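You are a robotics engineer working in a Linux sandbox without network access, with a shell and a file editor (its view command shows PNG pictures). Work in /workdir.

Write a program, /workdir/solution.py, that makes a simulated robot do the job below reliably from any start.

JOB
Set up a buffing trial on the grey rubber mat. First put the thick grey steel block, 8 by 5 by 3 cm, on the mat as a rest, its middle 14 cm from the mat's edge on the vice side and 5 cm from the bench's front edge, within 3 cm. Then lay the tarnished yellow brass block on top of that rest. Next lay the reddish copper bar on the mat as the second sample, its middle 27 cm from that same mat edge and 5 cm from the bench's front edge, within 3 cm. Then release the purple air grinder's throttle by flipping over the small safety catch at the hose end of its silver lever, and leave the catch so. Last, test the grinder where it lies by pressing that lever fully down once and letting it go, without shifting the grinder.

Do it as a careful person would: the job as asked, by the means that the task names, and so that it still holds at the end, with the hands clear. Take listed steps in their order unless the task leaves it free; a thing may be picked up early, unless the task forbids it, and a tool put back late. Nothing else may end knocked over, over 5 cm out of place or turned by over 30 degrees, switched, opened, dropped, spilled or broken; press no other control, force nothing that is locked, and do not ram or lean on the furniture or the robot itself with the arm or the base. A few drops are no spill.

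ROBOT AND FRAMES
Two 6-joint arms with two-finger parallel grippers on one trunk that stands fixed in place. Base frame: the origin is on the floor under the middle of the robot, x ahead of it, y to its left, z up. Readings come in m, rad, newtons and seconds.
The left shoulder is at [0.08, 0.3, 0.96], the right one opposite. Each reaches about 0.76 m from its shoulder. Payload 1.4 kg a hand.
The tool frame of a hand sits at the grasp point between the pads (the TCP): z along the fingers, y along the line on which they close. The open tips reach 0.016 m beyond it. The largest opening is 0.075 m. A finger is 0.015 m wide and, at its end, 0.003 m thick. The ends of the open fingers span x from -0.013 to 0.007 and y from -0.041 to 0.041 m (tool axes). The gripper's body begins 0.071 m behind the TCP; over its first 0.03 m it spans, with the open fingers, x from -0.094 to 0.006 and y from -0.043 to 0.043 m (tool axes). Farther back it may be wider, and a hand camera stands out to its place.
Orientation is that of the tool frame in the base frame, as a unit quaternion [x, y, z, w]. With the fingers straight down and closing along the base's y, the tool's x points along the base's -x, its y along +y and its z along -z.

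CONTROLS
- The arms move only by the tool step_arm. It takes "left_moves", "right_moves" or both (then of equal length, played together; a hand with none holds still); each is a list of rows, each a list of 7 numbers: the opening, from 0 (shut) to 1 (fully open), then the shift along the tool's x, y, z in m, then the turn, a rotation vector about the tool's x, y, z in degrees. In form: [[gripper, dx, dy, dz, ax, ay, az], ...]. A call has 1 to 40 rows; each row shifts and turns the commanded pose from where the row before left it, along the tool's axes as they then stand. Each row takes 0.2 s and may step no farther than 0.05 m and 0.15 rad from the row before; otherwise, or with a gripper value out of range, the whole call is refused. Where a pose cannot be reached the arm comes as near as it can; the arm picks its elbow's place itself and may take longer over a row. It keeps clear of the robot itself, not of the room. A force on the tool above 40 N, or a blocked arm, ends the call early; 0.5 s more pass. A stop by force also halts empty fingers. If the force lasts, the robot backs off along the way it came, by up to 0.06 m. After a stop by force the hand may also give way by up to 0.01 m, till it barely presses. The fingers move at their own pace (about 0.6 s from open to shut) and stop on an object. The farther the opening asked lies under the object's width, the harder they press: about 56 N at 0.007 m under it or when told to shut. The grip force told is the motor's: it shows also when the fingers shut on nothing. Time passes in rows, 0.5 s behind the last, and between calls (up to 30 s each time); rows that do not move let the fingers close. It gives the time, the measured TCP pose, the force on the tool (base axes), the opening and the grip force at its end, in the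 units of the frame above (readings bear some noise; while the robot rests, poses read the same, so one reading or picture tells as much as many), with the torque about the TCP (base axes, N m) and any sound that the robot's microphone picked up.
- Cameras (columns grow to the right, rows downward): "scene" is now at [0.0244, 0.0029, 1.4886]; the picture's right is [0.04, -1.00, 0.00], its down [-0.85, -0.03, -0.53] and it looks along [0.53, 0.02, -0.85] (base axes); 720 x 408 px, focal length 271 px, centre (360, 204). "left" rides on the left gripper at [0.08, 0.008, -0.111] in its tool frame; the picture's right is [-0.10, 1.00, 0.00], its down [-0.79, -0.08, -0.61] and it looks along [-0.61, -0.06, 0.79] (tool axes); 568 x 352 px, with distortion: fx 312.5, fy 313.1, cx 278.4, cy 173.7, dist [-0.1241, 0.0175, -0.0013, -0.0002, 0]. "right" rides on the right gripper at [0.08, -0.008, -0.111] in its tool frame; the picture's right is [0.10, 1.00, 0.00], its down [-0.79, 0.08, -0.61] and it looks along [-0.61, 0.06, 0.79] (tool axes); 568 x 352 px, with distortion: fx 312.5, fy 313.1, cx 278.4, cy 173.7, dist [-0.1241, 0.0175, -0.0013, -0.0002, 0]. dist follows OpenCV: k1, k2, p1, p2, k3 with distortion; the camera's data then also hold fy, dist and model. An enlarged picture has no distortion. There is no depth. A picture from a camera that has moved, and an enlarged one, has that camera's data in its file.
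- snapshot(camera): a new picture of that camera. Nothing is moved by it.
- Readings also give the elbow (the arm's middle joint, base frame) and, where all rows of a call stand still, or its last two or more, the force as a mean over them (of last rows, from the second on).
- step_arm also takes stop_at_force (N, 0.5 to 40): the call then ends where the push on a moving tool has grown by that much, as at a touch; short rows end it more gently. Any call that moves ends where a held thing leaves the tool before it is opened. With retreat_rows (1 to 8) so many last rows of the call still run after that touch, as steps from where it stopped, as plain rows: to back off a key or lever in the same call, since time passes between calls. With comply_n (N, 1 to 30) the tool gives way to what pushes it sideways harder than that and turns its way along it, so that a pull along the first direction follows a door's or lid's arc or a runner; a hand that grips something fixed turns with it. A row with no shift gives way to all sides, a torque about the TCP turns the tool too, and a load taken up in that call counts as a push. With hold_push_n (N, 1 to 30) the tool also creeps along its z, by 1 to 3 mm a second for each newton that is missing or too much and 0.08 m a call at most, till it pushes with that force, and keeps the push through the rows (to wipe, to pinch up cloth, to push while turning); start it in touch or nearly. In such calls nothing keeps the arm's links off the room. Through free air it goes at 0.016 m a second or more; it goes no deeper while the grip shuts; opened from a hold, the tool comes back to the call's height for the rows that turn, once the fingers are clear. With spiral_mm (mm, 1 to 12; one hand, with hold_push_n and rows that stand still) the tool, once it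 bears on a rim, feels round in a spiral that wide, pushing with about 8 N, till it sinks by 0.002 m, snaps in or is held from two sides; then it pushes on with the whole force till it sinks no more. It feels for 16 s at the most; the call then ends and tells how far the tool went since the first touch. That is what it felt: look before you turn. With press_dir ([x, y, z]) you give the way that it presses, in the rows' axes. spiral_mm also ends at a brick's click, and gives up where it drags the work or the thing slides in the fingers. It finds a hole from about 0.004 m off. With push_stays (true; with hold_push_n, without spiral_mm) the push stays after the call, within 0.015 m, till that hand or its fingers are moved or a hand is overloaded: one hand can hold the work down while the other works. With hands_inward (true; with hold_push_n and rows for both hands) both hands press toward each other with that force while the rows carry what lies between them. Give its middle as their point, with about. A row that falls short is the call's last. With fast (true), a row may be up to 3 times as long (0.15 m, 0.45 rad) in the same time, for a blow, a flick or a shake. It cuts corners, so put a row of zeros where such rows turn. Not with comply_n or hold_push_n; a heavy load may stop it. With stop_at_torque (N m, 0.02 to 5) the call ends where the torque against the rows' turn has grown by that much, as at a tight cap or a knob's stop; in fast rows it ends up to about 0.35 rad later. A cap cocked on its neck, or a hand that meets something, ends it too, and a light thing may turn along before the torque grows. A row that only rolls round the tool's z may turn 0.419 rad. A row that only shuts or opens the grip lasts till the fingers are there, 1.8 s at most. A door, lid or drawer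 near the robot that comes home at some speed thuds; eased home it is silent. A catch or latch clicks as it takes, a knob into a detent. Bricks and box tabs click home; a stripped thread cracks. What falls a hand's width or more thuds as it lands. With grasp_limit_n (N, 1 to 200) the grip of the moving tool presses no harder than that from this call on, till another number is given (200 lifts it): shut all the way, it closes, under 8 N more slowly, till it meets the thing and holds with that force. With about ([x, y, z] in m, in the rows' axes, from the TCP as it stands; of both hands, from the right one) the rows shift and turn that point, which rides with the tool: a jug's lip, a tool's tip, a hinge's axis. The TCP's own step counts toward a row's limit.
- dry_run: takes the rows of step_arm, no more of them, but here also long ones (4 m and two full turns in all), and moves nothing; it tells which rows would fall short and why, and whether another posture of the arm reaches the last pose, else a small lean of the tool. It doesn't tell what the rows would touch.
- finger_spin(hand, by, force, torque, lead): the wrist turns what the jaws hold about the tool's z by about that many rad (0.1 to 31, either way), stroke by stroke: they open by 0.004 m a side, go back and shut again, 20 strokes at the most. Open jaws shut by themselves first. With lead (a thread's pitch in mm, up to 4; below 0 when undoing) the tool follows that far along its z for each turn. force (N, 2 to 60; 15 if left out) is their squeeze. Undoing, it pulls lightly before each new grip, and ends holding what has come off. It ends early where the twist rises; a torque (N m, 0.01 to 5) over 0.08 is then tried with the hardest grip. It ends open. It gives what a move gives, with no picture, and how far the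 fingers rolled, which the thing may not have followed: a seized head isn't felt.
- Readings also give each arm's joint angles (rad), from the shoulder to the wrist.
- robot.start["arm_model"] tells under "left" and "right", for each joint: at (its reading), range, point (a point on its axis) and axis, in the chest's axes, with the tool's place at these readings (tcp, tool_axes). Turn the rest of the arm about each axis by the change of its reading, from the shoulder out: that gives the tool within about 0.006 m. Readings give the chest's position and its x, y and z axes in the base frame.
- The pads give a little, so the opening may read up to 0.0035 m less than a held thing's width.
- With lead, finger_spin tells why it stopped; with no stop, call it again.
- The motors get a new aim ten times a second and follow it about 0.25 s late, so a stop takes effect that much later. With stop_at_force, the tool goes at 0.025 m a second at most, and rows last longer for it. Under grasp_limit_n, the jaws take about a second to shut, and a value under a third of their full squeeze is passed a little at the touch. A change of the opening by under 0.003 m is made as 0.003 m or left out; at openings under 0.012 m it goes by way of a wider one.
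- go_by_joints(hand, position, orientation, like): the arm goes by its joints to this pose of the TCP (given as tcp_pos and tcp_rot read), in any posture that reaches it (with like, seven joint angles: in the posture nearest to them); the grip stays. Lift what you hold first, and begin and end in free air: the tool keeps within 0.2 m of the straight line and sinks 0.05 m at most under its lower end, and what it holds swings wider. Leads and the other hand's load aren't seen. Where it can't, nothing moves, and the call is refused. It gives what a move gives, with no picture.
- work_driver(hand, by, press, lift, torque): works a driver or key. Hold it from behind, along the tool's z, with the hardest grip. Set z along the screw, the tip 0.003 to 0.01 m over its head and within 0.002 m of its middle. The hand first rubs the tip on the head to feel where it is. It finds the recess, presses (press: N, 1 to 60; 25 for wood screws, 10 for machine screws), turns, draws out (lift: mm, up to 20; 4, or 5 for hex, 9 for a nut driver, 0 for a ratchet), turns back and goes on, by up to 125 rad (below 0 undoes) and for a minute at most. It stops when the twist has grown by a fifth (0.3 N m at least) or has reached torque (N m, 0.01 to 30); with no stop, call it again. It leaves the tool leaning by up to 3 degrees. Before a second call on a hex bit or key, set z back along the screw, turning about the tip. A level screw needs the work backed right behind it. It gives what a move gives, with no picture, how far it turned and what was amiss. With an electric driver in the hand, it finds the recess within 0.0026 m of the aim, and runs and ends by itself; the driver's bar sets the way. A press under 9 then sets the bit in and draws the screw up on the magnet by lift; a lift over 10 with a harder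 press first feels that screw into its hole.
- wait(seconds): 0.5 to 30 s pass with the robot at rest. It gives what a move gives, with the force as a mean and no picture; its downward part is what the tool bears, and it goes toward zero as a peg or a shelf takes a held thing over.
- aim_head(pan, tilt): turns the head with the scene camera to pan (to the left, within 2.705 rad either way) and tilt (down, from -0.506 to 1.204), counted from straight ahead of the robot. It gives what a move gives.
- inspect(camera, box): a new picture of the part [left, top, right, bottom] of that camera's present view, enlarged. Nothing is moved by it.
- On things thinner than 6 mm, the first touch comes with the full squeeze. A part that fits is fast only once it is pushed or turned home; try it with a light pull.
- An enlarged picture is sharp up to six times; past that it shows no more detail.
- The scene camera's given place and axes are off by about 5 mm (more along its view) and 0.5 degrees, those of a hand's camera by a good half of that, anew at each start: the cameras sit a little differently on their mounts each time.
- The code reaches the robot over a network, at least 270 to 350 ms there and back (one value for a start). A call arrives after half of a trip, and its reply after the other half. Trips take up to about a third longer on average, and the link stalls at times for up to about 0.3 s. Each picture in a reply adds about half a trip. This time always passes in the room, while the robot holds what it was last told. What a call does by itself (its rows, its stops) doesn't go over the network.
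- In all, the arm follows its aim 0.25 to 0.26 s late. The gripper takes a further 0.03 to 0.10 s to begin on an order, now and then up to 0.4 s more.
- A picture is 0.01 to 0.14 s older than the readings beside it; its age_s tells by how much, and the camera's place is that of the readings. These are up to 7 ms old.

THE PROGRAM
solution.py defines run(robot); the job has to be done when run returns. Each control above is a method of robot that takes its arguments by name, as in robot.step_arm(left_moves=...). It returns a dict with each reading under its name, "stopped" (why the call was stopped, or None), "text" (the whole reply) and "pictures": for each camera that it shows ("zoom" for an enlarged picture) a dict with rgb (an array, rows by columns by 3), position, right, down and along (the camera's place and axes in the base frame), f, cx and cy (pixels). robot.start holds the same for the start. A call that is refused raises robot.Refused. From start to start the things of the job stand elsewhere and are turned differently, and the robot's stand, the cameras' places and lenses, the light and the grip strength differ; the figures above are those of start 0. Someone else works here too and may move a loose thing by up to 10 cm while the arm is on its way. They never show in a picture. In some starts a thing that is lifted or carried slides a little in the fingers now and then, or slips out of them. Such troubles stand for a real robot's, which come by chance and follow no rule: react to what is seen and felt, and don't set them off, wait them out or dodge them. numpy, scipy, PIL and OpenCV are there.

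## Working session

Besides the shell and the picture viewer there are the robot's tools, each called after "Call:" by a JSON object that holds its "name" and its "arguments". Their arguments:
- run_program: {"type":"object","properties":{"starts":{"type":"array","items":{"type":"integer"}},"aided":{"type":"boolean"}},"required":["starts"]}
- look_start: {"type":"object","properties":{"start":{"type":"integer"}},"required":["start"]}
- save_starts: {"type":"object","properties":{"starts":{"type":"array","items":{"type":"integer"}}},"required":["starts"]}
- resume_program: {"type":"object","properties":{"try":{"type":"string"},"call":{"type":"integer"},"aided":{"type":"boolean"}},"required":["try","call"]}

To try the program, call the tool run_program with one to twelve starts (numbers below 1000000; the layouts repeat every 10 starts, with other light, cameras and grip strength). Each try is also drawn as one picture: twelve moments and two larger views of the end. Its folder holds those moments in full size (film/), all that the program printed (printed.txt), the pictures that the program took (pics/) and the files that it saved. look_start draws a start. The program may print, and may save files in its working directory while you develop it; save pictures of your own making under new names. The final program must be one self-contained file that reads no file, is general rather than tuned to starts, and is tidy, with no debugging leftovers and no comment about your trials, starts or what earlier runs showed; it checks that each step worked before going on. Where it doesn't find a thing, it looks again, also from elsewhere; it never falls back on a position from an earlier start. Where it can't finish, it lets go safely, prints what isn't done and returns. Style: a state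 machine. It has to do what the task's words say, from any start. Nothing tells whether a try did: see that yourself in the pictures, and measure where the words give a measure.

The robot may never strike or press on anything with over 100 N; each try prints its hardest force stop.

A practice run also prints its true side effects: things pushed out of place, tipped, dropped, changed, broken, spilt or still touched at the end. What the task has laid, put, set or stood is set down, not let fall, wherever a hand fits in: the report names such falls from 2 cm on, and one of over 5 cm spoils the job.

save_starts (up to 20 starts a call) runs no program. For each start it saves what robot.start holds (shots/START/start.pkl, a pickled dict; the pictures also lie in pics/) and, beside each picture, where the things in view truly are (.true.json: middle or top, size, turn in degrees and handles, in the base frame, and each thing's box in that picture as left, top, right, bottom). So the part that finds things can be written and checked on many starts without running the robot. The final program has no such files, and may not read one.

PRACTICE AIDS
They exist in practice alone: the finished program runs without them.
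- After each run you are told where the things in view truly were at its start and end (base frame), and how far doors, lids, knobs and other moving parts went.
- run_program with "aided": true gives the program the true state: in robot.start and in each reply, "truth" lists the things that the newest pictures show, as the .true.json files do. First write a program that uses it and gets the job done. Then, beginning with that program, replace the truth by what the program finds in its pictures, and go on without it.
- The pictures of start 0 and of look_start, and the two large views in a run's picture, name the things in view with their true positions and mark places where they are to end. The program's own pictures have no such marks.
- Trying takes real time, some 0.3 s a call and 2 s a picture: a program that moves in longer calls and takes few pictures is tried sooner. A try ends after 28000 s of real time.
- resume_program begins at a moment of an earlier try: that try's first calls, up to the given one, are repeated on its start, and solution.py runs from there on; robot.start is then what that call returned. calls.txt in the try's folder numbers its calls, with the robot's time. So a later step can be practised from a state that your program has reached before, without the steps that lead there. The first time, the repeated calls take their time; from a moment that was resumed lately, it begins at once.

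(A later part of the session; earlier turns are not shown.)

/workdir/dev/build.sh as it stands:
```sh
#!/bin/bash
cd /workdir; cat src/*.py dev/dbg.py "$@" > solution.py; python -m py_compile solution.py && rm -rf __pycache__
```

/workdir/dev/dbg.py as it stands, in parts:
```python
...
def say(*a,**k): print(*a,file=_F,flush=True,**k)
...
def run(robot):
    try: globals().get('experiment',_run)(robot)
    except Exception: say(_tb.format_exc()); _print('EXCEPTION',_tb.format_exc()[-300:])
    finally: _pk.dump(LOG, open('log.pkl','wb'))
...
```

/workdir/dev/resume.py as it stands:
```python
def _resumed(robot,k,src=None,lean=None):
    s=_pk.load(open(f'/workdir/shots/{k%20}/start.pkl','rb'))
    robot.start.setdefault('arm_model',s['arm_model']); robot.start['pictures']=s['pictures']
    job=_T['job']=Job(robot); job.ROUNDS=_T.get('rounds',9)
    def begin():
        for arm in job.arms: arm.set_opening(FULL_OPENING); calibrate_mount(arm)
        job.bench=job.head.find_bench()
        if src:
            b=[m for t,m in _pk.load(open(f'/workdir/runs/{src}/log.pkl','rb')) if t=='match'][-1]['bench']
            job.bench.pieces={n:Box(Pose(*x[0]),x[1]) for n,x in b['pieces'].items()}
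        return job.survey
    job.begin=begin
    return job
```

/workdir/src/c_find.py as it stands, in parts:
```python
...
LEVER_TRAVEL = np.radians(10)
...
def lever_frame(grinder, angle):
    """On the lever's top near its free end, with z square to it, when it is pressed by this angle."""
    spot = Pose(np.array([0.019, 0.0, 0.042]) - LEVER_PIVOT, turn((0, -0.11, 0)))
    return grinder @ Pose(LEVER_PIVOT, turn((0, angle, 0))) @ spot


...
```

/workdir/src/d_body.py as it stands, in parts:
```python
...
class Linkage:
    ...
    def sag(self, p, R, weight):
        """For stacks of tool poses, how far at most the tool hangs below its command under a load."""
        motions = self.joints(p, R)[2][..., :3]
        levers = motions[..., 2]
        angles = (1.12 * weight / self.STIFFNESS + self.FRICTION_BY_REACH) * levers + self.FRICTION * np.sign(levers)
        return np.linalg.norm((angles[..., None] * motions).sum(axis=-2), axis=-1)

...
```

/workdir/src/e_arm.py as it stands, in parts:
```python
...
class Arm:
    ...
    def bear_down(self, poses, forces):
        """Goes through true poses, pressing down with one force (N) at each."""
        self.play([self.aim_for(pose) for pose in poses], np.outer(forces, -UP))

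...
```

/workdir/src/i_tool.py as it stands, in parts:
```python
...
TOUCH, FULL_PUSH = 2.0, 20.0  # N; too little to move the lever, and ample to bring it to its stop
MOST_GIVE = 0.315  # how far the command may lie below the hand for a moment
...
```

Call:
{"name": "run_program", "arguments": {"starts": [120,121,122,123,124,125,126,127,128,129], "aided": true}}

```text
start 120: the program ran to its end; ended at 431 s after 179 calls; force stops 0; side effects: none; picture: runs/059_start120/film.png
truly, at the start (base frame, m): rough steel block middle [0.453, 0.228, 0.895], turned -55.0 degrees; rubber bench mat top [0.475, -0.16, 0.888], turned -90.0 degrees; tarnished brass block middle [0.605, 0.217, 0.89], turned 121.0 degrees; tarnished copper bar middle [0.508, 0.307, 0.888], turned 0.0 degrees; throttle lever middle [0.551, 0.001, 0.942], turned to -0.0 degrees (shut 0.0, open 10.0); vice handle middle [0.274, 0.438, 0.933], turned to -39.4 degrees (shut 0.0, open 360.0); vice jaw middle [0.368, 0.438, 0.955], slid to -0.0004 (shut -0.036, open 0.07); vice tommy bar middle [0.271, 0.48, 0.882], slid to -0.0 (shut 0.0, open 0.132); air hose coupler middle [0.53, -0.097, 0.908], turned -12.0 degrees; fine buffing disc middle [0.585, 0.157, 0.909], turned -12.0 degrees; grinder spindle middle [0.581, 0.136, 0.909], turned to 0.0 degrees (shut 0.0, open 360.0); coupler locking sleeve middle [0.534, -0.076, 0.908], slid to -0.0 (shut 0.0, open 0.005); rubber bench mat middle [0.631, -0.244, 0.884], turned -91.0 degrees; lamp power switch middle [0.379, 0.0, 0.767], turned to 14.0 degrees (shut -14.0, open 14.0); air die grinder middle [0.552, 0.007, 0.912], turned -12.0 degrees; stainless rag can middle [0.7, 0.34, 0.971], turned -90.0 degrees
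truly, at the end (base frame, m): rough steel block middle [0.45, -0.027, 0.903], turned -90.0 degrees; rubber bench mat top [0.475, -0.16, 0.888], turned -90.0 degrees; tarnished brass block middle [0.45, -0.028, 0.928], turned 91.0 degrees; tarnished copper bar middle [0.443, -0.15, 0.896], turned -68.0 degrees; throttle safety catch middle [0.546, -0.024, 0.944], turned to 64.5 degrees (shut 0.0, open 65.0); throttle lever middle [0.552, 0.001, 0.943], turned to -0.0 degrees (shut 0.0, open 10.0); vice handle middle [0.274, 0.438, 0.933], turned to -39.4 degrees (shut 0.0, open 360.0); vice tommy bar middle [0.271, 0.48, 0.882], slid to -0.0 (shut 0.0, open 0.132); aluminium workpiece middle [0.38, 0.435, 1.023], turned -90.0 degrees; vice jaw middle [0.368, 0.438, 0.955], slid to -0.0004 (shut -0.036, open 0.07)
truly, parts that move: throttle lever turns from 0 (shut) to 10 (open) degrees: -0 at the start, -0 to -0 on the way, -0 at the end; vice handle turns from 0 (shut) to 360 (open) degrees: -39.4 at the start, -39.4 to -39.4 on the way, -39.4 at the end; vice jaw slides from -36 (shut) to 70 (open) mm: -0.4 at the start, -0.4 to -0.4 on the way, -0.4 at the end; vice tommy bar slides from 0 (shut) to 132 (open) mm: -0 at the start, -0 to -0 on the way, -0 at the end; grinder spindle turns from 0 (shut) to 360 (open) degrees: 0 at the start, 0 to 16018.6 on the way, 16018.6 at the end; coupler locking sleeve slides from 0 (shut) to 5 (open) mm: -0 at the start, -0 to -0 on the way, -0 at the end; lamp power switch turns from -14 (shut) to 14 (open) degrees: 14 at the start, 14 to 14 on the way, 14 at the end; throttle safety catch turns from 0 (shut) to 65 (open) degrees: -0 at the start, -0 to 64.5 on the way, 64.5 at the end
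reach: the steel is no longer where it was
All done.

start 121: the program ran to its end; ended at 568 s after 245 calls; force stops 0; side effects: none; picture: runs/059_start121/film.png
truly, at the start (base frame, m): rough steel block middle [0.488, 0.159, 0.895], turned -40.0 degrees; rubber bench mat top [0.525, -0.21, 0.888], turned -90.0 degrees; tarnished brass block middle [0.622, 0.182, 0.89], turned 45.0 degrees; tarnished copper bar middle [0.588, 0.26, 0.888], turned 0.0 degrees; throttle lever middle [0.601, -0.049, 0.942], turned to -0.0 degrees (shut 0.0, open 10.0); vice jaw middle [0.418, 0.388, 0.955], slid to -0.0004 (shut -0.036, open 0.07); vice handle middle [0.324, 0.388, 0.933], turned to -39.4 degrees (shut 0.0, open 360.0); air hose coupler middle [0.58, -0.147, 0.908], turned -12.0 degrees; coupler locking sleeve middle [0.584, -0.126, 0.908], slid to -0.0 (shut 0.0, open 0.005); fine buffing disc middle [0.635, 0.107, 0.909], turned -12.0 degrees; lamp power switch middle [0.429, -0.05, 0.767], turned to 14.0 degrees (shut -14.0, open 14.0); grinder spindle middle [0.631, 0.086, 0.909], turned to 0.0 degrees (shut 0.0, open 360.0); rubber bench mat middle [0.681, -0.294, 0.884], turned -91.0 degrees; air die grinder middle [0.602, -0.043, 0.912], turned -12.0 degrees; steel bushing middle [0.725, 0.088, 0.888], turned -90.0 degrees; stainless rag can middle [0.75, 0.29, 0.971], turned -90.0 degrees
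truly, at the end (base frame, m): rough steel block middle [0.495, -0.076, 0.903], turned -85.0 degrees; rubber bench mat top [0.525, -0.21, 0.888], turned -90.0 degrees; tarnished brass block middle [0.49, -0.07, 0.928], turned 64.0 degrees; tarnished copper bar middle [0.497, -0.204, 0.896], turned 59.0 degrees; throttle safety catch middle [0.597, -0.075, 0.944], turned to 64.5 degrees (shut 0.0, open 65.0); throttle lever middle [0.602, -0.049, 0.943], turned to -0.0 degrees (shut 0.0, open 10.0); vice handle middle [0.324, 0.388, 0.933], turned to -39.4 degrees (shut 0.0, open 360.0); vice tommy bar middle [0.321, 0.43, 0.882], slid to -0.0 (shut 0.0, open 0.132); aluminium workpiece middle [0.43, 0.385, 1.023], turned -90.0 degrees; vice jaw middle [0.418, 0.388, 0.955], slid to -0.0004 (shut -0.036, open 0.07)
truly, parts that move: throttle lever turns from 0 (shut) to 10 (open) degrees: -0 at the start, -0 to -0 on the way, -0 at the end; vice jaw slides from -36 (shut) to 70 (open) mm: -0.4 at the start, -0.4 to -0.4 on the way, -0.4 at the end; vice handle turns from 0 (shut) to 360 (open) degrees: -39.4 at the start, -39.4 to -39.4 on the way, -39.4 at the end; coupler locking sleeve slides from 0 (shut) to 5 (open) mm: -0 at the start, -0 to -0 on the way, -0 at the end; lamp power switch turns from -14 (shut) to 14 (open) degrees: 14 at the start, 14 to 14 on the way, 14 at the end; grinder spindle turns from 0 (shut) to 360 (open) degrees: 0 at the start, 0 to 12646.2 on the way, 12646.2 at the end; vice tommy bar slides from 0 (shut) to 132 (open) mm: -0 at the start, -0 to -0 on the way, -0 at the end; throttle safety catch turns from 0 (shut) to 65 (open) degrees: -0 at the start, -0 to 64.5 on the way, 64.5 at the end
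reach: the steel is no longer where it was
carry: the left arm was stopped in row 6 (left hand): the held thing left the tool; the commanded pose is now the measured one
All done.

start 122: the program ran to its end; ended at 385 s after 167 calls; force stops 0; side effects: none; picture: runs/059_start122/film.png
truly, at the start (base frame, m): rough steel block middle [0.511, 0.207, 0.895], turned -173.0 degrees; rubber bench mat top [0.525, -0.16, 0.888], turned -90.0 degrees; tarnished brass block middle [0.606, 0.208, 0.89], turned -180.0 degrees; tarnished copper bar middle [0.568, 0.281, 0.888], turned 0.0 degrees; throttle lever middle [0.601, 0.001, 0.942], turned to -0.0 degrees (shut 0.0, open 10.0); vice jaw middle [0.418, 0.438, 0.955], slid to -0.0004 (shut -0.036, open 0.07); vice handle middle [0.324, 0.438, 0.933], turned to -39.4 degrees (shut 0.0, open 360.0); vice tommy bar middle [0.321, 0.48, 0.882], slid to -0.0 (shut 0.0, open 0.132); aluminium workpiece middle [0.43, 0.435, 1.023], turned -90.0 degrees; air hose coupler middle [0.58, -0.097, 0.908], turned -12.0 degrees; fine buffing disc middle [0.635, 0.157, 0.909], turned -12.0 degrees; grinder spindle middle [0.631, 0.136, 0.909], turned to 0.0 degrees (shut 0.0, open 360.0); rubber bench mat middle [0.681, -0.244, 0.884], turned -91.0 degrees; coupler locking sleeve middle [0.584, -0.076, 0.908], slid to -0.0 (shut 0.0, open 0.005); lamp power switch middle [0.429, 0.0, 0.767], turned to 14.0 degrees (shut -14.0, open 14.0); air die grinder middle [0.602, 0.007, 0.912], turned -12.0 degrees
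truly, at the end (base frame, m): rough steel block middle [0.497, -0.028, 0.903], turned 104.0 degrees; rubber bench mat top [0.525, -0.16, 0.888], turned -90.0 degrees; tarnished brass block middle [0.5, -0.033, 0.928], turned 104.0 degrees; tarnished copper bar middle [0.498, -0.155, 0.896], turned -68.0 degrees; throttle safety catch middle [0.595, -0.024, 0.944], turned to 64.8 degrees (shut 0.0, open 65.0); throttle lever middle [0.601, 0.001, 0.942], turned to -0.0 degrees (shut 0.0, open 10.0); vice handle middle [0.324, 0.438, 0.933], turned to -39.4 degrees (shut 0.0, open 360.0); vice tommy bar middle [0.321, 0.48, 0.882], slid to -0.0 (shut 0.0, open 0.132); aluminium workpiece middle [0.43, 0.435, 1.023], turned -90.0 degrees; vice jaw middle [0.418, 0.438, 0.955], slid to -0.0004 (shut -0.036, open 0.07)
truly, parts that move: throttle lever turns from 0 (shut) to 10 (open) degrees: -0 at the start, -0 to -0 on the way, -0 at the end; vice jaw slides from -36 (shut) to 70 (open) mm: -0.4 at the start, -0.4 to -0.4 on the way, -0.4 at the end; vice handle turns from 0 (shut) to 360 (open) degrees: -39.4 at the start, -39.4 to -39.4 on the way, -39.4 at the end; vice tommy bar slides from 0 (shut) to 132 (open) mm: -0 at the start, -0 to -0 on the way, -0 at the end; grinder spindle turns from 0 (shut) to 360 (open) degrees: 0 at the start, 0 to 13745.1 on the way, 13745.1 at the end; coupler locking sleeve slides from 0 (shut) to 5 (open) mm: -0 at the start, -0 to -0 on the way, -0 at the end; lamp power switch turns from -14 (shut) to 14 (open) degrees: 14 at the start, 14 to 14 on the way, 14 at the end; throttle safety catch turns from 0 (shut) to 65 (open) degrees: -0 at the start, -0 to 64.8 on the way, 64.8 at the end
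All done.

start 123: the program ran to its end; ended at 489 s after 200 calls; force stops 0; side effects: none; picture: runs/059_start123/film.png
truly, at the start (base frame, m): rough steel block middle [0.491, 0.155, 0.895], turned 34.0 degrees; rubber bench mat top [0.525, -0.21, 0.888], turned -90.0 degrees; tarnished brass block middle [0.618, 0.163, 0.89], turned 36.0 degrees; tarnished copper bar middle [0.529, 0.266, 0.888], turned 0.0 degrees; throttle lever middle [0.601, -0.049, 0.942], turned to -0.0 degrees (shut 0.0, open 10.0); vice jaw middle [0.418, 0.388, 0.955], slid to -0.0004 (shut -0.036, open 0.07); vice handle middle [0.324, 0.388, 0.933], turned to -39.4 degrees (shut 0.0, open 360.0); vice tommy bar middle [0.321, 0.43, 0.882], slid to -0.0 (shut 0.0, open 0.132); air hose coupler middle [0.58, -0.147, 0.908], turned -12.0 degrees; coupler locking sleeve middle [0.584, -0.126, 0.908], slid to -0.0 (shut 0.0, open 0.005); fine buffing disc middle [0.635, 0.107, 0.909], turned -12.0 degrees; grinder spindle middle [0.631, 0.086, 0.909], turned to 0.0 degrees (shut 0.0, open 360.0); lamp power switch middle [0.429, -0.05, 0.767], turned to 14.0 degrees (shut -14.0, open 14.0); rubber bench mat middle [0.681, -0.294, 0.884], turned -91.0 degrees; air die grinder middle [0.602, -0.043, 0.912], turned -12.0 degrees; steel bushing middle [0.725, 0.088, 0.888], turned -90.0 degrees
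truly, at the end (base frame, m): rough steel block middle [0.496, -0.078, 0.903], turned -83.0 degrees; rubber bench mat top [0.525, -0.21, 0.888], turned -90.0 degrees; tarnished brass block middle [0.497, -0.079, 0.928], turned 74.0 degrees; tarnished copper bar middle [0.498, -0.207, 0.896], turned -53.0 degrees; throttle safety catch middle [0.6, -0.075, 0.944], turned to 64.8 degrees (shut 0.0, open 65.0); throttle lever middle [0.604, -0.05, 0.943], turned to -0.0 degrees (shut 0.0, open 10.0); vice handle middle [0.324, 0.388, 0.933], turned to -39.4 degrees (shut 0.0, open 360.0); vice tommy bar middle [0.321, 0.43, 0.882], slid to -0.0 (shut 0.0, open 0.132); aluminium workpiece middle [0.43, 0.385, 1.023], turned -90.0 degrees; vice jaw middle [0.418, 0.388, 0.955], slid to -0.0004 (shut -0.036, open 0.07)
truly, parts that move: throttle lever turns from 0 (shut) to 10 (open) degrees: -0 at the start, -0 to -0 on the way, -0 at the end; vice jaw slides from -36 (shut) to 70 (open) mm: -0.4 at the start, -0.4 to -0.4 on the way, -0.4 at the end; vice handle turns from 0 (shut) to 360 (open) degrees: -39.4 at the start, -39.4 to -39.4 on the way, -39.4 at the end; vice tommy bar slides from 0 (shut) to 132 (open) mm: -0 at the start, -0 to -0 on the way, -0 at the end; coupler locking sleeve slides from 0 (shut) to 5 (open) mm: -0 at the start, -0 to -0 on the way, -0 at the end; grinder spindle turns from 0 (shut) to 360 (open) degrees: 0 at the start, 0 to 13542.9 on the way, 13542.9 at the end; lamp power switch turns from -14 (shut) to 14 (open) degrees: 14 at the start, 14 to 14 on the way, 14 at the end; throttle safety catch turns from 0 (shut) to 65 (open) degrees: -0 at the start, -0 to 64.8 on the way, 64.8 at the end
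reach: the copper is no longer where it was
All done.

start 124: the program ran to its end; ended at 426 s after 188 calls; force stops 0; side effects: none; picture: runs/059_start124/film.png
truly, at the start (base frame, m): rough steel block middle [0.424, 0.205, 0.895], turned 96.0 degrees; rubber bench mat top [0.475, -0.16, 0.888], turned -90.0 degrees; tarnished brass block middle [0.519, 0.216, 0.89], turned -33.0 degrees; tarnished copper bar middle [0.544, 0.318, 0.888], turned 0.0 degrees; throttle lever middle [0.551, 0.001, 0.942], turned to -0.0 degrees (shut 0.0, open 10.0); vice handle middle [0.274, 0.438, 0.933], turned to -39.4 degrees (shut 0.0, open 360.0); vice jaw middle [0.368, 0.438, 0.955], slid to -0.0004 (shut -0.036, open 0.07); vice tommy bar middle [0.271, 0.48, 0.882], slid to -0.0 (shut 0.0, open 0.132); air hose coupler middle [0.53, -0.097, 0.908], turned -12.0 degrees; fine buffing disc middle [0.585, 0.157, 0.909], turned -12.0 degrees; grinder spindle middle [0.581, 0.136, 0.909], turned to 0.0 degrees (shut 0.0, open 360.0); coupler locking sleeve middle [0.534, -0.076, 0.908], slid to -0.0 (shut 0.0, open 0.005); lamp power switch middle [0.379, 0.0, 0.767], turned to 14.0 degrees (shut -14.0, open 14.0); rubber bench mat middle [0.631, -0.244, 0.884], turned -91.0 degrees; air die grinder middle [0.552, 0.007, 0.912], turned -12.0 degrees; stainless rag can middle [0.7, 0.34, 0.971], turned -90.0 degrees
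truly, at the end (base frame, m): rough steel block middle [0.448, -0.026, 0.903], turned -74.0 degrees; rubber bench mat top [0.475, -0.16, 0.888], turned -90.0 degrees; tarnished brass block middle [0.446, -0.027, 0.928], turned -74.0 degrees; tarnished copper bar middle [0.451, -0.159, 0.896], turned -68.0 degrees; throttle safety catch middle [0.547, -0.025, 0.944], turned to 64.3 degrees (shut 0.0, open 65.0); throttle lever middle [0.552, 0.001, 0.943], turned to -0.0 degrees (shut 0.0, open 10.0); vice handle middle [0.274, 0.438, 0.933], turned to -39.4 degrees (shut 0.0, open 360.0); vice tommy bar middle [0.271, 0.48, 0.882], slid to -0.0 (shut 0.0, open 0.132); aluminium workpiece middle [0.38, 0.435, 1.023], turned -90.0 degrees; vice jaw middle [0.368, 0.438, 0.955], slid to -0.0004 (shut -0.036, open 0.07)
truly, parts that move: throttle lever turns from 0 (shut) to 10 (open) degrees: -0 at the start, -0 to -0 on the way, -0 at the end; vice handle turns from 0 (shut) to 360 (open) degrees: -39.4 at the start, -39.4 to -39.4 on the way, -39.4 at the end; vice jaw slides from -36 (shut) to 70 (open) mm: -0.4 at the start, -0.4 to -0.4 on the way, -0.4 at the end; vice tommy bar slides from 0 (shut) to 132 (open) mm: -0 at the start, -0 to -0 on the way, -0 at the end; grinder spindle turns from 0 (shut) to 360 (open) degrees: 0 at the start, 0 to 12300.5 on the way, 12300.5 at the end; coupler locking sleeve slides from 0 (shut) to 5 (open) mm: -0 at the start, -0 to -0 on the way, -0 at the end; lamp power switch turns from -14 (shut) to 14 (open) degrees: 14 at the start, 14 to 14 on the way, 14 at the end; throttle safety catch turns from 0 (shut) to 65 (open) degrees: -0 at the start, -0 to 64.3 on the way, 64.3 at the end
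reach: the brass is no longer where it was
All done.

start 125: the program ran to its end; ended at 652 s after 264 calls; force stops 0; side effects: none; picture: runs/059_start125/film.png
truly, at the start (base frame, m): rough steel block middle [0.54, 0.121, 0.895], turned -142.0 degrees; rubber bench mat top [0.575, -0.26, 0.888], turned -90.0 degrees; tarnished brass block middle [0.645, 0.107, 0.89], turned -25.0 degrees; tarnished copper bar middle [0.578, 0.218, 0.888], turned 0.0 degrees; throttle safety catch middle [0.643, -0.137, 0.948], turned to -0.0 degrees (shut 0.0, open 65.0); throttle lever middle [0.651, -0.099, 0.942], turned to -0.0 degrees (shut 0.0, open 10.0); vice handle middle [0.374, 0.338, 0.933], turned to -39.4 degrees (shut 0.0, open 360.0); vice tommy bar middle [0.371, 0.38, 0.882], slid to -0.0 (shut 0.0, open 0.132); lamp power switch middle [0.479, -0.1, 0.767], turned to 14.0 degrees (shut -14.0, open 14.0); air hose coupler middle [0.63, -0.197, 0.908], turned -12.0 degrees; coupler locking sleeve middle [0.634, -0.176, 0.908], slid to -0.0 (shut 0.0, open 0.005); vice jaw middle [0.468, 0.338, 0.955], slid to -0.0004 (shut -0.036, open 0.07); aluminium workpiece middle [0.48, 0.335, 1.023], turned -90.0 degrees; rubber bench mat middle [0.731, -0.344, 0.884], turned -91.0 degrees; air die grinder middle [0.652, -0.093, 0.912], turned -12.0 degrees; grinder spindle middle [0.681, 0.036, 0.909], turned to 0.0 degrees (shut 0.0, open 360.0)
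truly, at the end (base frame, m): rough steel block middle [0.552, -0.123, 0.903], turned -106.0 degrees; rubber bench mat top [0.575, -0.26, 0.888], turned -90.0 degrees; tarnished brass block middle [0.554, -0.123, 0.928], turned 73.0 degrees; tarnished copper bar middle [0.549, -0.254, 0.896], turned 59.0 degrees; throttle safety catch middle [0.649, -0.125, 0.944], turned to 64.3 degrees (shut 0.0, open 65.0); throttle lever middle [0.654, -0.1, 0.942], turned to -0.0 degrees (shut 0.0, open 10.0); vice handle middle [0.374, 0.338, 0.933], turned to -39.4 degrees (shut 0.0, open 360.0); vice tommy bar middle [0.371, 0.38, 0.882], slid to -0.0 (shut 0.0, open 0.132); aluminium workpiece middle [0.48, 0.335, 1.023], turned -90.0 degrees; vice jaw middle [0.468, 0.338, 0.955], slid to -0.0004 (shut -0.036, open 0.07)
truly, parts that move: throttle safety catch turns from 0 (shut) to 65 (open) degrees: -0 at the start, -0 to 64.3 on the way, 64.3 at the end; throttle lever turns from 0 (shut) to 10 (open) degrees: -0 at the start, -0 to -0 on the way, -0 at the end; vice handle turns from 0 (shut) to 360 (open) degrees: -39.4 at the start, -39.4 to -39.4 on the way, -39.4 at the end; vice tommy bar slides from 0 (shut) to 132 (open) mm: -0 at the start, -0 to -0 on the way, -0 at the end; lamp power switch turns from -14 (shut) to 14 (open) degrees: 14 at the start, 14 to 14 on the way, 14 at the end; coupler locking sleeve slides from 0 (shut) to 5 (open) mm: -0 at the start, -0 to -0 on the way, -0 at the end; vice jaw slides from -36 (shut) to 70 (open) mm: -0.4 at the start, -0.4 to -0.4 on the way, -0.4 at the end; grinder spindle turns from 0 (shut) to 360 (open) degrees: 0 at the start, 0 to 13966.7 on the way, 13966.7 at the end
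reach: the brass is no longer where it was
All done.

start 126: the program ran to its end; ended at 432 s after 176 calls; force stops 0; side effects: none; picture: runs/059_start126/film.png
truly, at the start (base frame, m): rough steel block middle [0.498, 0.153, 0.895], turned -85.0 degrees; rubber bench mat top [0.525, -0.21, 0.888], turned -90.0 degrees; tarnished brass block middle [0.582, 0.153, 0.89], turned -8.0 degrees; tarnished copper bar middle [0.564, 0.261, 0.888], turned 0.0 degrees; throttle lever middle [0.601, -0.049, 0.942], turned to -0.0 degrees (shut 0.0, open 10.0); vice jaw middle [0.418, 0.388, 0.955], slid to -0.0004 (shut -0.036, open 0.07); vice handle middle [0.324, 0.388, 0.933], turned to -39.4 degrees (shut 0.0, open 360.0); vice tommy bar middle [0.321, 0.43, 0.882], slid to -0.0 (shut 0.0, open 0.132); aluminium workpiece middle [0.43, 0.385, 1.023], turned -90.0 degrees; air hose coupler middle [0.58, -0.147, 0.908], turned -12.0 degrees; coupler locking sleeve middle [0.584, -0.126, 0.908], slid to -0.0 (shut 0.0, open 0.005); fine buffing disc middle [0.635, 0.107, 0.909], turned -12.0 degrees; lamp power switch middle [0.429, -0.05, 0.767], turned to 14.0 degrees (shut -14.0, open 14.0); grinder spindle middle [0.631, 0.086, 0.909], turned to 0.0 degrees (shut 0.0, open 360.0); rubber bench mat middle [0.681, -0.294, 0.884], turned -91.0 degrees; air die grinder middle [0.602, -0.043, 0.912], turned -12.0 degrees
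truly, at the end (base frame, m): rough steel block middle [0.5, -0.073, 0.903], turned -97.0 degrees; rubber bench mat top [0.525, -0.21, 0.888], turned -90.0 degrees; tarnished brass block middle [0.495, -0.066, 0.928], turned -83.0 degrees; tarnished copper bar middle [0.496, -0.205, 0.896], turned -61.0 degrees; throttle safety catch middle [0.604, -0.076, 0.944], turned to 64.3 degrees (shut 0.0, open 65.0); throttle lever middle [0.609, -0.051, 0.943], turned to -0.0 degrees (shut 0.0, open 10.0); vice handle middle [0.324, 0.388, 0.933], turned to -39.4 degrees (shut 0.0, open 360.0); vice tommy bar middle [0.321, 0.43, 0.882], slid to -0.0 (shut 0.0, open 0.132); aluminium workpiece middle [0.43, 0.385, 1.023], turned -90.0 degrees; vice jaw middle [0.418, 0.388, 0.955], slid to -0.0004 (shut -0.036, open 0.07)
truly, parts that move: throttle lever turns from 0 (shut) to 10 (open) degrees: -0 at the start, -0 to -0 on the way, -0 at the end; vice jaw slides from -36 (shut) to 70 (open) mm: -0.4 at the start, -0.4 to -0.4 on the way, -0.4 at the end; vice handle turns from 0 (shut) to 360 (open) degrees: -39.4 at the start, -39.4 to -39.4 on the way, -39.4 at the end; vice tommy bar slides from 0 (shut) to 132 (open) mm: -0 at the start, -0 to -0 on the way, -0 at the end; coupler locking sleeve slides from 0 (shut) to 5 (open) mm: -0 at the start, -0 to -0 on the way, -0 at the end; lamp power switch turns from -14 (shut) to 14 (open) degrees: 14 at the start, 14 to 14 on the way, 14 at the end; grinder spindle turns from 0 (shut) to 360 (open) degrees: 0 at the start, 0 to 13287.1 on the way, 13287.1 at the end; throttle safety catch turns from 0 (shut) to 65 (open) degrees: -0 at the start, -0 to 64.3 on the way, 64.3 at the end
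reach: the steel is no longer where it was
All done.

start 127: the program ran to its end; ended at 417 s after 171 calls; force stops 0; side effects: none; picture: runs/059_start127/film.png
truly, at the start (base frame, m): rough steel block middle [0.452, 0.2, 0.895], turned -15.0 degrees; rubber bench mat top [0.475, -0.16, 0.888], turned -90.0 degrees; tarnished brass block middle [0.562, 0.218, 0.89], turned 98.0 degrees; tarnished copper bar middle [0.486, 0.315, 0.888], turned 0.0 degrees; throttle lever middle [0.551, 0.001, 0.942], turned to -0.0 degrees (shut 0.0, open 10.0); vice handle middle [0.274, 0.438, 0.933], turned to -39.4 degrees (shut 0.0, open 360.0); vice jaw middle [0.368, 0.438, 0.955], slid to -0.0004 (shut -0.036, open 0.07); vice tommy bar middle [0.271, 0.48, 0.882], slid to -0.0 (shut 0.0, open 0.132); air hose coupler middle [0.53, -0.097, 0.908], turned -12.0 degrees; fine buffing disc middle [0.585, 0.157, 0.909], turned -12.0 degrees; grinder spindle middle [0.581, 0.136, 0.909], turned to 0.0 degrees (shut 0.0, open 360.0); coupler locking sleeve middle [0.534, -0.076, 0.908], slid to -0.0 (shut 0.0, open 0.005); rubber bench mat middle [0.631, -0.244, 0.884], turned -91.0 degrees; lamp power switch middle [0.379, 0.0, 0.767], turned to 14.0 degrees (shut -14.0, open 14.0); air die grinder middle [0.552, 0.007, 0.912], turned -12.0 degrees; stainless rag can middle [0.7, 0.34, 0.971], turned -90.0 degrees
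truly, at the end (base frame, m): rough steel block middle [0.45, -0.026, 0.903], turned -82.0 degrees; rubber bench mat top [0.475, -0.16, 0.888], turned -90.0 degrees; tarnished brass block middle [0.45, -0.029, 0.928], turned 106.0 degrees; tarnished copper bar middle [0.454, -0.156, 0.896], turned -68.0 degrees; throttle safety catch middle [0.549, -0.025, 0.944], turned to 64.2 degrees (shut 0.0, open 65.0); throttle lever middle [0.554, 0.001, 0.942], turned to -0.0 degrees (shut 0.0, open 10.0); vice handle middle [0.274, 0.438, 0.933], turned to -39.4 degrees (shut 0.0, open 360.0); vice tommy bar middle [0.271, 0.48, 0.882], slid to -0.0 (shut 0.0, open 0.132); aluminium workpiece middle [0.38, 0.435, 1.023], turned -90.0 degrees; vice jaw middle [0.368, 0.438, 0.955], slid to -0.0004 (shut -0.036, open 0.07)
truly, parts that move: throttle lever turns from 0 (shut) to 10 (open) degrees: -0 at the start, -0 to -0 on the way, -0 at the end; vice handle turns from 0 (shut) to 360 (open) degrees: -39.4 at the start, -39.4 to -39.4 on the way, -39.4 at the end; vice jaw slides from -36 (shut) to 70 (open) mm: -0.4 at the start, -0.4 to -0.4 on the way, -0.4 at the end; vice tommy bar slides from 0 (shut) to 132 (open) mm: -0 at the start, -0 to -0 on the way, -0 at the end; grinder spindle turns from 0 (shut) to 360 (open) degrees: 0 at the start, 0 to 14869.9 on the way, 14869.9 at the end; coupler locking sleeve slides from 0 (shut) to 5 (open) mm: -0 at the start, -0 to -0 on the way, -0 at the end; lamp power switch turns from -14 (shut) to 14 (open) degrees: 14 at the start, 14 to 14 on the way, 14 at the end; throttle safety catch turns from 0 (shut) to 65 (open) degrees: -0 at the start, -0 to 64.2 on the way, 64.2 at the end
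All done.

start 128: the program ran to its end; ended at 388 s after 171 calls; force stops 0; side effects: none; picture: runs/059_start128/film.png
truly, at the start (base frame, m): rough steel block middle [0.49, 0.217, 0.895], turned -100.0 degrees; rubber bench mat top [0.525, -0.16, 0.888], turned -90.0 degrees; tarnished brass block middle [0.587, 0.221, 0.89], turned -116.0 degrees; tarnished copper bar middle [0.618, 0.291, 0.888], turned 0.0 degrees; throttle lever middle [0.601, 0.001, 0.942], turned to -0.0 degrees (shut 0.0, open 10.0); vice jaw middle [0.418, 0.438, 0.955], slid to -0.0004 (shut -0.036, open 0.07); vice handle middle [0.324, 0.438, 0.933], turned to -39.4 degrees (shut 0.0, open 360.0); vice tommy bar middle [0.321, 0.48, 0.882], slid to -0.0 (shut 0.0, open 0.132); aluminium workpiece middle [0.43, 0.435, 1.023], turned -90.0 degrees; air hose coupler middle [0.58, -0.097, 0.908], turned -12.0 degrees; fine buffing disc middle [0.635, 0.157, 0.909], turned -12.0 degrees; grinder spindle middle [0.631, 0.136, 0.909], turned to 0.0 degrees (shut 0.0, open 360.0); rubber bench mat middle [0.681, -0.244, 0.884], turned -91.0 degrees; coupler locking sleeve middle [0.584, -0.076, 0.908], slid to -0.0 (shut 0.0, open 0.005); lamp power switch middle [0.429, 0.0, 0.767], turned to 14.0 degrees (shut -14.0, open 14.0); air die grinder middle [0.602, 0.007, 0.912], turned -12.0 degrees
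truly, at the end (base frame, m): rough steel block middle [0.501, -0.026, 0.903], turned 98.0 degrees; rubber bench mat top [0.525, -0.16, 0.888], turned -90.0 degrees; tarnished brass block middle [0.497, -0.027, 0.928], turned -91.0 degrees; tarnished copper bar middle [0.504, -0.156, 0.896], turned -59.0 degrees; throttle safety catch middle [0.591, -0.023, 0.944], turned to 64.7 degrees (shut 0.0, open 65.0); throttle lever middle [0.599, 0.002, 0.943], turned to -0.0 degrees (shut 0.0, open 10.0); vice handle middle [0.324, 0.438, 0.933], turned to -39.4 degrees (shut 0.0, open 360.0); vice tommy bar middle [0.321, 0.48, 0.882], slid to -0.0 (shut 0.0, open 0.132); aluminium workpiece middle [0.43, 0.435, 1.023], turned -90.0 degrees; vice jaw middle [0.418, 0.438, 0.955], slid to -0.0004 (shut -0.036, open 0.07)
truly, parts that move: throttle lever turns from 0 (shut) to 10 (open) degrees: -0 at the start, -0 to -0 on the way, -0 at the end; vice jaw slides from -36 (shut) to 70 (open) mm: -0.4 at the start, -0.4 to -0.4 on the way, -0.4 at the end; vice handle turns from 0 (shut) to 360 (open) degrees: -39.4 at the start, -39.4 to -39.4 on the way, -39.4 at the end; vice tommy bar slides from 0 (shut) to 132 (open) mm: -0 at the start, -0 to -0 on the way, -0 at the end; grinder spindle turns from 0 (shut) to 360 (open) degrees: 0 at the start, -0.1 to 12978.5 on the way, 12978.5 at the end; coupler locking sleeve slides from 0 (shut) to 5 (open) mm: -0 at the start, -0 to -0 on the way, -0 at the end; lamp power switch turns from -14 (shut) to 14 (open) degrees: 14 at the start, 14 to 14 on the way, 14 at the end; throttle safety catch turns from 0 (shut) to 65 (open) degrees: -0 at the start, -0 to 64.7 on the way, 64.7 at the end
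All done.

start 129: the program ran to its end; ended at 558 s after 226 calls; force stops 0; side effects: none; picture: runs/059_start129/film.png
truly, at the start (base frame, m): rough steel block middle [0.486, 0.148, 0.895], turned 71.0 degrees; rubber bench mat top [0.525, -0.21, 0.888], turned -90.0 degrees; tarnished brass block middle [0.638, 0.162, 0.89], turned -15.0 degrees; tarnished copper bar middle [0.591, 0.27, 0.888], turned 0.0 degrees; throttle lever middle [0.601, -0.049, 0.942], turned to -0.0 degrees (shut 0.0, open 10.0); vice jaw middle [0.418, 0.388, 0.955], slid to -0.0004 (shut -0.036, open 0.07); vice handle middle [0.324, 0.388, 0.933], turned to -39.4 degrees (shut 0.0, open 360.0); vice tommy bar middle [0.321, 0.43, 0.882], slid to -0.0 (shut 0.0, open 0.132); air hose coupler middle [0.58, -0.147, 0.908], turned -12.0 degrees; coupler locking sleeve middle [0.584, -0.126, 0.908], slid to -0.0 (shut 0.0, open 0.005); fine buffing disc middle [0.635, 0.107, 0.909], turned -12.0 degrees; lamp power switch middle [0.429, -0.05, 0.767], turned to 14.0 degrees (shut -14.0, open 14.0); grinder spindle middle [0.631, 0.086, 0.909], turned to 0.0 degrees (shut 0.0, open 360.0); rubber bench mat middle [0.681, -0.294, 0.884], turned -91.0 degrees; air die grinder middle [0.602, -0.043, 0.912], turned -12.0 degrees; steel bushing middle [0.725, 0.088, 0.888], turned -90.0 degrees
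truly, at the end (base frame, m): rough steel block middle [0.501, -0.075, 0.903], turned -82.0 degrees; rubber bench mat top [0.525, -0.21, 0.888], turned -90.0 degrees; tarnished brass block middle [0.504, -0.08, 0.928], turned -67.0 degrees; tarnished copper bar middle [0.501, -0.204, 0.896], turned 67.0 degrees; throttle safety catch middle [0.597, -0.075, 0.944], turned to 64.4 degrees (shut 0.0, open 65.0); throttle lever middle [0.602, -0.049, 0.943], turned to -0.0 degrees (shut 0.0, open 10.0); vice handle middle [0.324, 0.388, 0.933], turned to -39.4 degrees (shut 0.0, open 360.0); vice tommy bar middle [0.321, 0.43, 0.882], slid to -0.0 (shut 0.0, open 0.132); aluminium workpiece middle [0.43, 0.385, 1.023], turned -90.0 degrees; vice jaw middle [0.418, 0.388, 0.955], slid to -0.0004 (shut -0.036, open 0.07)
truly, parts that move: throttle lever turns from 0 (shut) to 10 (open) degrees: -0 at the start, -0 to -0 on the way, -0 at the end; vice jaw slides from -36 (shut) to 70 (open) mm: -0.4 at the start, -0.4 to -0.4 on the way, -0.4 at the end; vice handle turns from 0 (shut) to 360 (open) degrees: -39.4 at the start, -39.4 to -39.4 on the way, -39.4 at the end; vice tommy bar slides from 0 (shut) to 132 (open) mm: -0 at the start, -0 to -0 on the way, -0 at the end; coupler locking sleeve slides from 0 (shut) to 5 (open) mm: -0 at the start, -0 to -0 on the way, -0 at the end; lamp power switch turns from -14 (shut) to 14 (open) degrees: 14 at the start, 14 to 14 on the way, 14 at the end; grinder spindle turns from 0 (shut) to 360 (open) degrees: 0 at the start, 0 to 12954.9 on the way, 12954.9 at the end; throttle safety catch turns from 0 (shut) to 65 (open) degrees: -0 at the start, -0 to 64.4 on the way, 64.4 at the end
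reach: the steel is no longer where it was
All done.
```

```bash
cd /workdir; cp -r src /tmp/src_bak8; for k in 1 4 5; do grep -n "stroke_lever\|feel_lever" runs/059_start12$k/log.txt | cut -c1-150; tail -32 runs/059_start12$k/calls.txt | head -22 | tr '\n' ';'; echo; done; grep "^ *t.*survey\|^SURVEY\|^TOUCH" runs/059_start124/log.txt | tail -4 | cut -c1-60
```

```text
234: t546.9 l bear_down<feel_lever n7 p[607.2 -16.9 990.9] lag[ 0.3 -0.2 -3.1][ 0.2  0.6 -0.2] w74.8  T[ 497. -204.  896.]
236: t554.4 l bear_down<stroke_lever n33 p[606.8 -17.7 991.3] lag[-0.4 -0.8  0.4][0.3 0.2 0.1] w75.0  heard: click, thud T[ 497. -204.  896.]
214 495.2 s step_arm;215 496.8 s step_arm;216 498.1 s step_arm;217 499.3 s step_arm;218 501.5 s step_arm;219 503.2 s step_arm;220 505.3 s step_arm;221 512.2 s step_arm;222 512.6 s inspect;223 513.2 s inspect;224 515.0 s inspect;225 515.6 s inspect;226 517.8 s step_arm;227 525.0 s step_arm;228 526.4 s wait;229 526.7 s inspect;230 530.3 s step_arm;231 535.0 s step_arm;232 536.9 s step_arm;233 538.2 s wait;234 538.5 s inspect;235 541.7 s step_arm;
178: t406.8 l bear_down<feel_lever n7 p[560.   32.9 992.9] lag[-0.4 -1.4 -0.9][ 0.  -0.1 -0.1] w74.8  T[ 451. -159.  896.]
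180: t414.3 l bear_down<stroke_lever n33 p[560.8  32.3 993. ] lag[ 0.8 -0.6  0.1][-0.2 -0.4  0.4] w75.0  heard: click, thud T[ 451. -159.  896.]
157 357.9 s step_arm;158 359.3 s step_arm;159 360.5 s step_arm;160 361.7 s step_arm;161 363.9 s step_arm;162 365.6 s step_arm;163 367.6 s step_arm;164 374.1 s step_arm;165 374.4 s inspect;166 374.9 s inspect;167 376.7 s inspect;168 377.2 s inspect;169 379.7 s step_arm;170 386.3 s step_arm;171 387.6 s wait;172 387.9 s inspect;173 392.0 s step_arm;174 396.2 s step_arm;175 397.8 s step_arm;176 399.1 s wait;177 399.4 s inspect;178 402.0 s step_arm;
256: t630.1 l bear_down<feel_lever n7 p[656.7 -66.2 992.1] lag[-0.3 -0.6 -2. ][0.4 0.6 0.1] w74.7  T[ 549. -254.  896.]
258: t637.7 l bear_down<stroke_lever n33 p[657.8 -67.6 993.1] lag[ 1.1 -1.3  1. ][-0.4 -0.8 -0. ] w75.1  heard: click, thud T[ 549. -254.  896.]
233 574.0 s step_arm;234 579.4 s step_arm;235 580.7 s step_arm;236 582.1 s step_arm;237 583.4 s step_arm;238 585.7 s step_arm;239 587.2 s step_arm;240 589.4 s step_arm;241 595.7 s step_arm;242 596.0 s inspect;243 596.8 s inspect;244 598.7 s inspect;245 599.3 s inspect;246 601.4 s step_arm;247 608.3 s step_arm;248 609.7 s wait;249 610.1 s inspect;250 614.3 s step_arm;251 618.6 s step_arm;252 620.6 s step_arm;253 622.1 s wait;254 622.5 s inspect;
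TOUCH left [-90.   0. 129.]
SURVEY d29 7s edge [394.4 114.2 880. ] 0.7 vice [  4.3 322. 
TOUCH left [ -7.4 -81.  180. ]
SURVEY d32 6s edge [394.4 114.2 880. ] 0.7 vice [  4.3 322. 
```

```bash
cd /workdir; cat > /tmp/e1.py <<'E'
def stroke_lever(arm, grinder, grasp):
    hand, tried = lever_frame(grinder, LEVER_TRAVEL) @ grasp, np.array([0, FULL_PUSH])
    peak = np.interp(MOST_GIVE, [arm.linkage.sag(hand.p, hand.R, force) for force in tried], tried)
    forces = np.linspace(TOUCH, peak, 16)[1:]
    angles = np.interp(forces, (0.2 * peak, 0.6 * peak), (0, LEVER_TRAVEL)); out=[]
    try:
        for f,a in zip(forces,angles):
            try: arm.bear_down([lever_frame(grinder,a)@grasp],[f])
            finally:
                T={x['name']:x for x in arm.reply.get('truth') or []}
                out.append('%.1f:%s%s'%(f,T.get('throttle lever',{}).get('now'),'c'*arm.clicked))
    except Setback as e: out.append(str(e)[:60])
    say('STEPS peak %.1f'%peak,*out); arm.clicked=True
    raise SystemExit
def experiment(robot):
    _T['rounds']=2
    x=robot.start['clock']; k=121 if abs(x-512)<3 else 125 if abs(x-589)<3 else 124
    try: _resumed(robot,k,f'059_start{k}').run()
    except SystemExit: pass
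E
dev/build.sh dev/trace.py dev/resume.py /tmp/e1.py
```

```text
(no output)
```

Call:
{"name": "resume_program", "arguments": {"try": "059_start125", "call": 240, "aided": true}}

```text
start 125: the program ran to its end; ended at 708 s after 96 calls; force stops 0; side effects: none; picture: runs/060_start125/film.png
truly, at the start (base frame, m): rough steel block middle [0.54, 0.121, 0.895], turned -142.0 degrees; rubber bench mat top [0.575, -0.26, 0.888], turned -90.0 degrees; tarnished brass block middle [0.645, 0.107, 0.89], turned -25.0 degrees; tarnished copper bar middle [0.578, 0.218, 0.888], turned 0.0 degrees; throttle safety catch middle [0.643, -0.137, 0.948], turned to -0.0 degrees (shut 0.0, open 65.0); throttle lever middle [0.651, -0.099, 0.942], turned to -0.0 degrees (shut 0.0, open 10.0); vice handle middle [0.374, 0.338, 0.933], turned to -39.4 degrees (shut 0.0, open 360.0); vice tommy bar middle [0.371, 0.38, 0.882], slid to -0.0 (shut 0.0, open 0.132); lamp power switch middle [0.479, -0.1, 0.767], turned to 14.0 degrees (shut -14.0, open 14.0); air hose coupler middle [0.63, -0.197, 0.908], turned -12.0 degrees; coupler locking sleeve middle [0.634, -0.176, 0.908], slid to -0.0 (shut 0.0, open 0.005); vice jaw middle [0.468, 0.338, 0.955], slid to -0.0004 (shut -0.036, open 0.07); aluminium workpiece middle [0.48, 0.335, 1.023], turned -90.0 degrees; rubber bench mat middle [0.731, -0.344, 0.884], turned -91.0 degrees; air die grinder middle [0.652, -0.093, 0.912], turned -12.0 degrees; grinder spindle middle [0.681, 0.036, 0.909], turned to 0.0 degrees (shut 0.0, open 360.0)
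truly, at the end (base frame, m): rough steel block middle [0.552, -0.123, 0.903], turned -106.0 degrees; tarnished brass block middle [0.554, -0.123, 0.928], turned 73.0 degrees; throttle safety catch middle [0.646, -0.124, 0.944], turned to 63.9 degrees (shut 0.0, open 65.0); throttle lever middle [0.651, -0.099, 0.943], turned to -0.0 degrees (shut 0.0, open 10.0); air die grinder middle [0.652, -0.093, 0.913], turned -12.0 degrees; coupler locking sleeve middle [0.634, -0.176, 0.909], slid to -0.0 (shut 0.0, open 0.005); air hose coupler middle [0.63, -0.197, 0.909], turned -12.0 degrees; grinder spindle middle [0.68, 0.036, 0.909], turned to 0.0 degrees (shut 0.0, open 360.0); fine buffing disc middle [0.685, 0.057, 0.909], turned -12.0 degrees; steel bushing middle [0.775, 0.038, 0.888], turned -90.0 degrees; oil bottle nozzle cap middle [0.843, -0.062, 1.03], turned -90.0 degrees; cutting oil bottle middle [0.843, -0.062, 0.953], turned -90.0 degrees; lamp power switch middle [0.479, -0.1, 0.767], turned to 14.0 degrees (shut -14.0, open 14.0); vice handle middle [0.374, 0.338, 0.933], turned to -39.4 degrees (shut 0.0, open 360.0); vice tommy bar middle [0.371, 0.38, 0.882], slid to -0.0 (shut 0.0, open 0.132); wash bottle middle [0.876, -0.157, 0.969], turned -90.0 degrees
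truly, parts that move: throttle safety catch turns from 0 (shut) to 65 (open) degrees: -0 at the start, -0 to 64.2 on the way, 63.9 at the end; throttle lever turns from 0 (shut) to 10 (open) degrees: -0 at the start, -0 to -0 on the way, -0 at the end; vice handle turns from 0 (shut) to 360 (open) degrees: -39.4 at the start, -39.4 to -39.4 on the way, -39.4 at the end; vice tommy bar slides from 0 (shut) to 132 (open) mm: -0 at the start, -0 to -0 on the way, -0 at the end; lamp power switch turns from -14 (shut) to 14 (open) degrees: 14 at the start, 14 to 14 on the way, 14 at the end; coupler locking sleeve slides from 0 (shut) to 5 (open) mm: -0 at the start, -0 to -0 on the way, -0 at the end; vice jaw slides from -36 (shut) to 70 (open) mm: -0.4 at the start, -0.4 to -0.4 on the way, -0.4 at the end; grinder spindle turns from 0 (shut) to 360 (open) degrees: 0 at the start, 0 to 0 on the way, 0 at the end
begin: the mat and the vice were not found
survey: the mat and the vice were not found
survey: the mat and the vice were not found
survey: the mat and the vice were not found
survey: the mat and the vice were not found
survey: the mat and the vice were not found
Not done: steel, brass, copper, catch, lever
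```

Call:
{"name": "resume_program", "arguments": {"try": "059_start121", "call": 221, "aided": true}}

```text
start 121: the program ran to its end; ended at 580 s after 39 calls; force stops 0; side effects: none; picture: runs/061_start121/film.png
truly, at the start (base frame, m): rough steel block middle [0.488, 0.159, 0.895], turned -40.0 degrees; rubber bench mat top [0.525, -0.21, 0.888], turned -90.0 degrees; tarnished brass block middle [0.622, 0.182, 0.89], turned 45.0 degrees; tarnished copper bar middle [0.588, 0.26, 0.888], turned 0.0 degrees; throttle lever middle [0.601, -0.049, 0.942], turned to -0.0 degrees (shut 0.0, open 10.0); vice jaw middle [0.418, 0.388, 0.955], slid to -0.0004 (shut -0.036, open 0.07); vice handle middle [0.324, 0.388, 0.933], turned to -39.4 degrees (shut 0.0, open 360.0); air hose coupler middle [0.58, -0.147, 0.908], turned -12.0 degrees; coupler locking sleeve middle [0.584, -0.126, 0.908], slid to -0.0 (shut 0.0, open 0.005); fine buffing disc middle [0.635, 0.107, 0.909], turned -12.0 degrees; lamp power switch middle [0.429, -0.05, 0.767], turned to 14.0 degrees (shut -14.0, open 14.0); grinder spindle middle [0.631, 0.086, 0.909], turned to 0.0 degrees (shut 0.0, open 360.0); rubber bench mat middle [0.681, -0.294, 0.884], turned -91.0 degrees; air die grinder middle [0.602, -0.043, 0.912], turned -12.0 degrees; steel bushing middle [0.725, 0.088, 0.888], turned -90.0 degrees; stainless rag can middle [0.75, 0.29, 0.971], turned -90.0 degrees
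truly, at the end (base frame, m): rough steel block middle [0.495, -0.076, 0.903], turned -85.0 degrees; rubber bench mat top [0.525, -0.21, 0.888], turned -90.0 degrees; tarnished brass block middle [0.49, -0.07, 0.928], turned 64.0 degrees; tarnished copper bar middle [0.497, -0.204, 0.896], turned 59.0 degrees; throttle safety catch middle [0.603, -0.076, 0.944], turned to 64.5 degrees (shut 0.0, open 65.0); throttle lever middle [0.608, -0.051, 0.942], turned to -0.0 degrees (shut 0.0, open 10.0); air die grinder middle [0.606, -0.044, 0.913], turned -12.0 degrees; grinder spindle middle [0.633, 0.086, 0.909], turned to 3478.1 degrees (shut 0.0, open 360.0); oil bottle nozzle cap middle [0.793, -0.012, 1.03], turned -90.0 degrees; fine buffing disc middle [0.638, 0.106, 0.909], turned 168.0 degrees; coupler locking sleeve middle [0.587, -0.127, 0.909], slid to -0.0 (shut 0.0, open 0.005); cutting oil bottle middle [0.793, -0.012, 0.953], turned -90.0 degrees; air hose coupler middle [0.583, -0.147, 0.909], turned -12.0 degrees; steel bushing middle [0.725, 0.088, 0.888], turned -90.0 degrees; wash bottle cap middle [0.826, -0.125, 1.067], turned -90.0 degrees; wash bottle middle [0.826, -0.107, 0.969], turned -90.0 degrees
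truly, parts that move: throttle lever turns from 0 (shut) to 10 (open) degrees: -0 at the start, -0 to 4.4 on the way, -0 at the end; vice jaw slides from -36 (shut) to 70 (open) mm: -0.4 at the start, -0.4 to -0.4 on the way, -0.4 at the end; vice handle turns from 0 (shut) to 360 (open) degrees: -39.4 at the start, -39.4 to -39.4 on the way, -39.4 at the end; coupler locking sleeve slides from 0 (shut) to 5 (open) mm: -0 at the start, -0 to -0 on the way, -0 at the end; lamp power switch turns from -14 (shut) to 14 (open) degrees: 14 at the start, 14 to 14 on the way, 14 at the end; grinder spindle turns from 0 (shut) to 360 (open) degrees: 0 at the start, 0 to 3478.1 on the way, 3478.1 at the end; vice tommy bar slides from 0 (shut) to 132 (open) mm: -0 at the start, -0 to -0 on the way, -0 at the end; throttle safety catch turns from 0 (shut) to 65 (open) degrees: 64.2 at the start, 64.2 to 64.5 on the way, 64.5 at the end
```

```bash
cd /workdir; grep -h "^STEPS\|^PRINT" runs/06[01]_*/log.txt | cut -c1-400
```

```text
PRINT begin: the mat and the vice were not found
PRINT survey: the mat and the vice were not found
PRINT survey: the mat and the vice were not found
PRINT survey: the mat and the vice were not found
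PRINT survey: the mat and the vice were not found
PRINT survey: the mat and the vice were not found
PRINT Not done: steel, brass, copper, catch, lever
STEPS peak 20.0 3.2:-0.0 4.4:-0.0 5.6:1.3 6.8:2.6 8.0:4.4 9.2:-0.0c the left arm was stopped in row 1 (left hand): the arm was b
```

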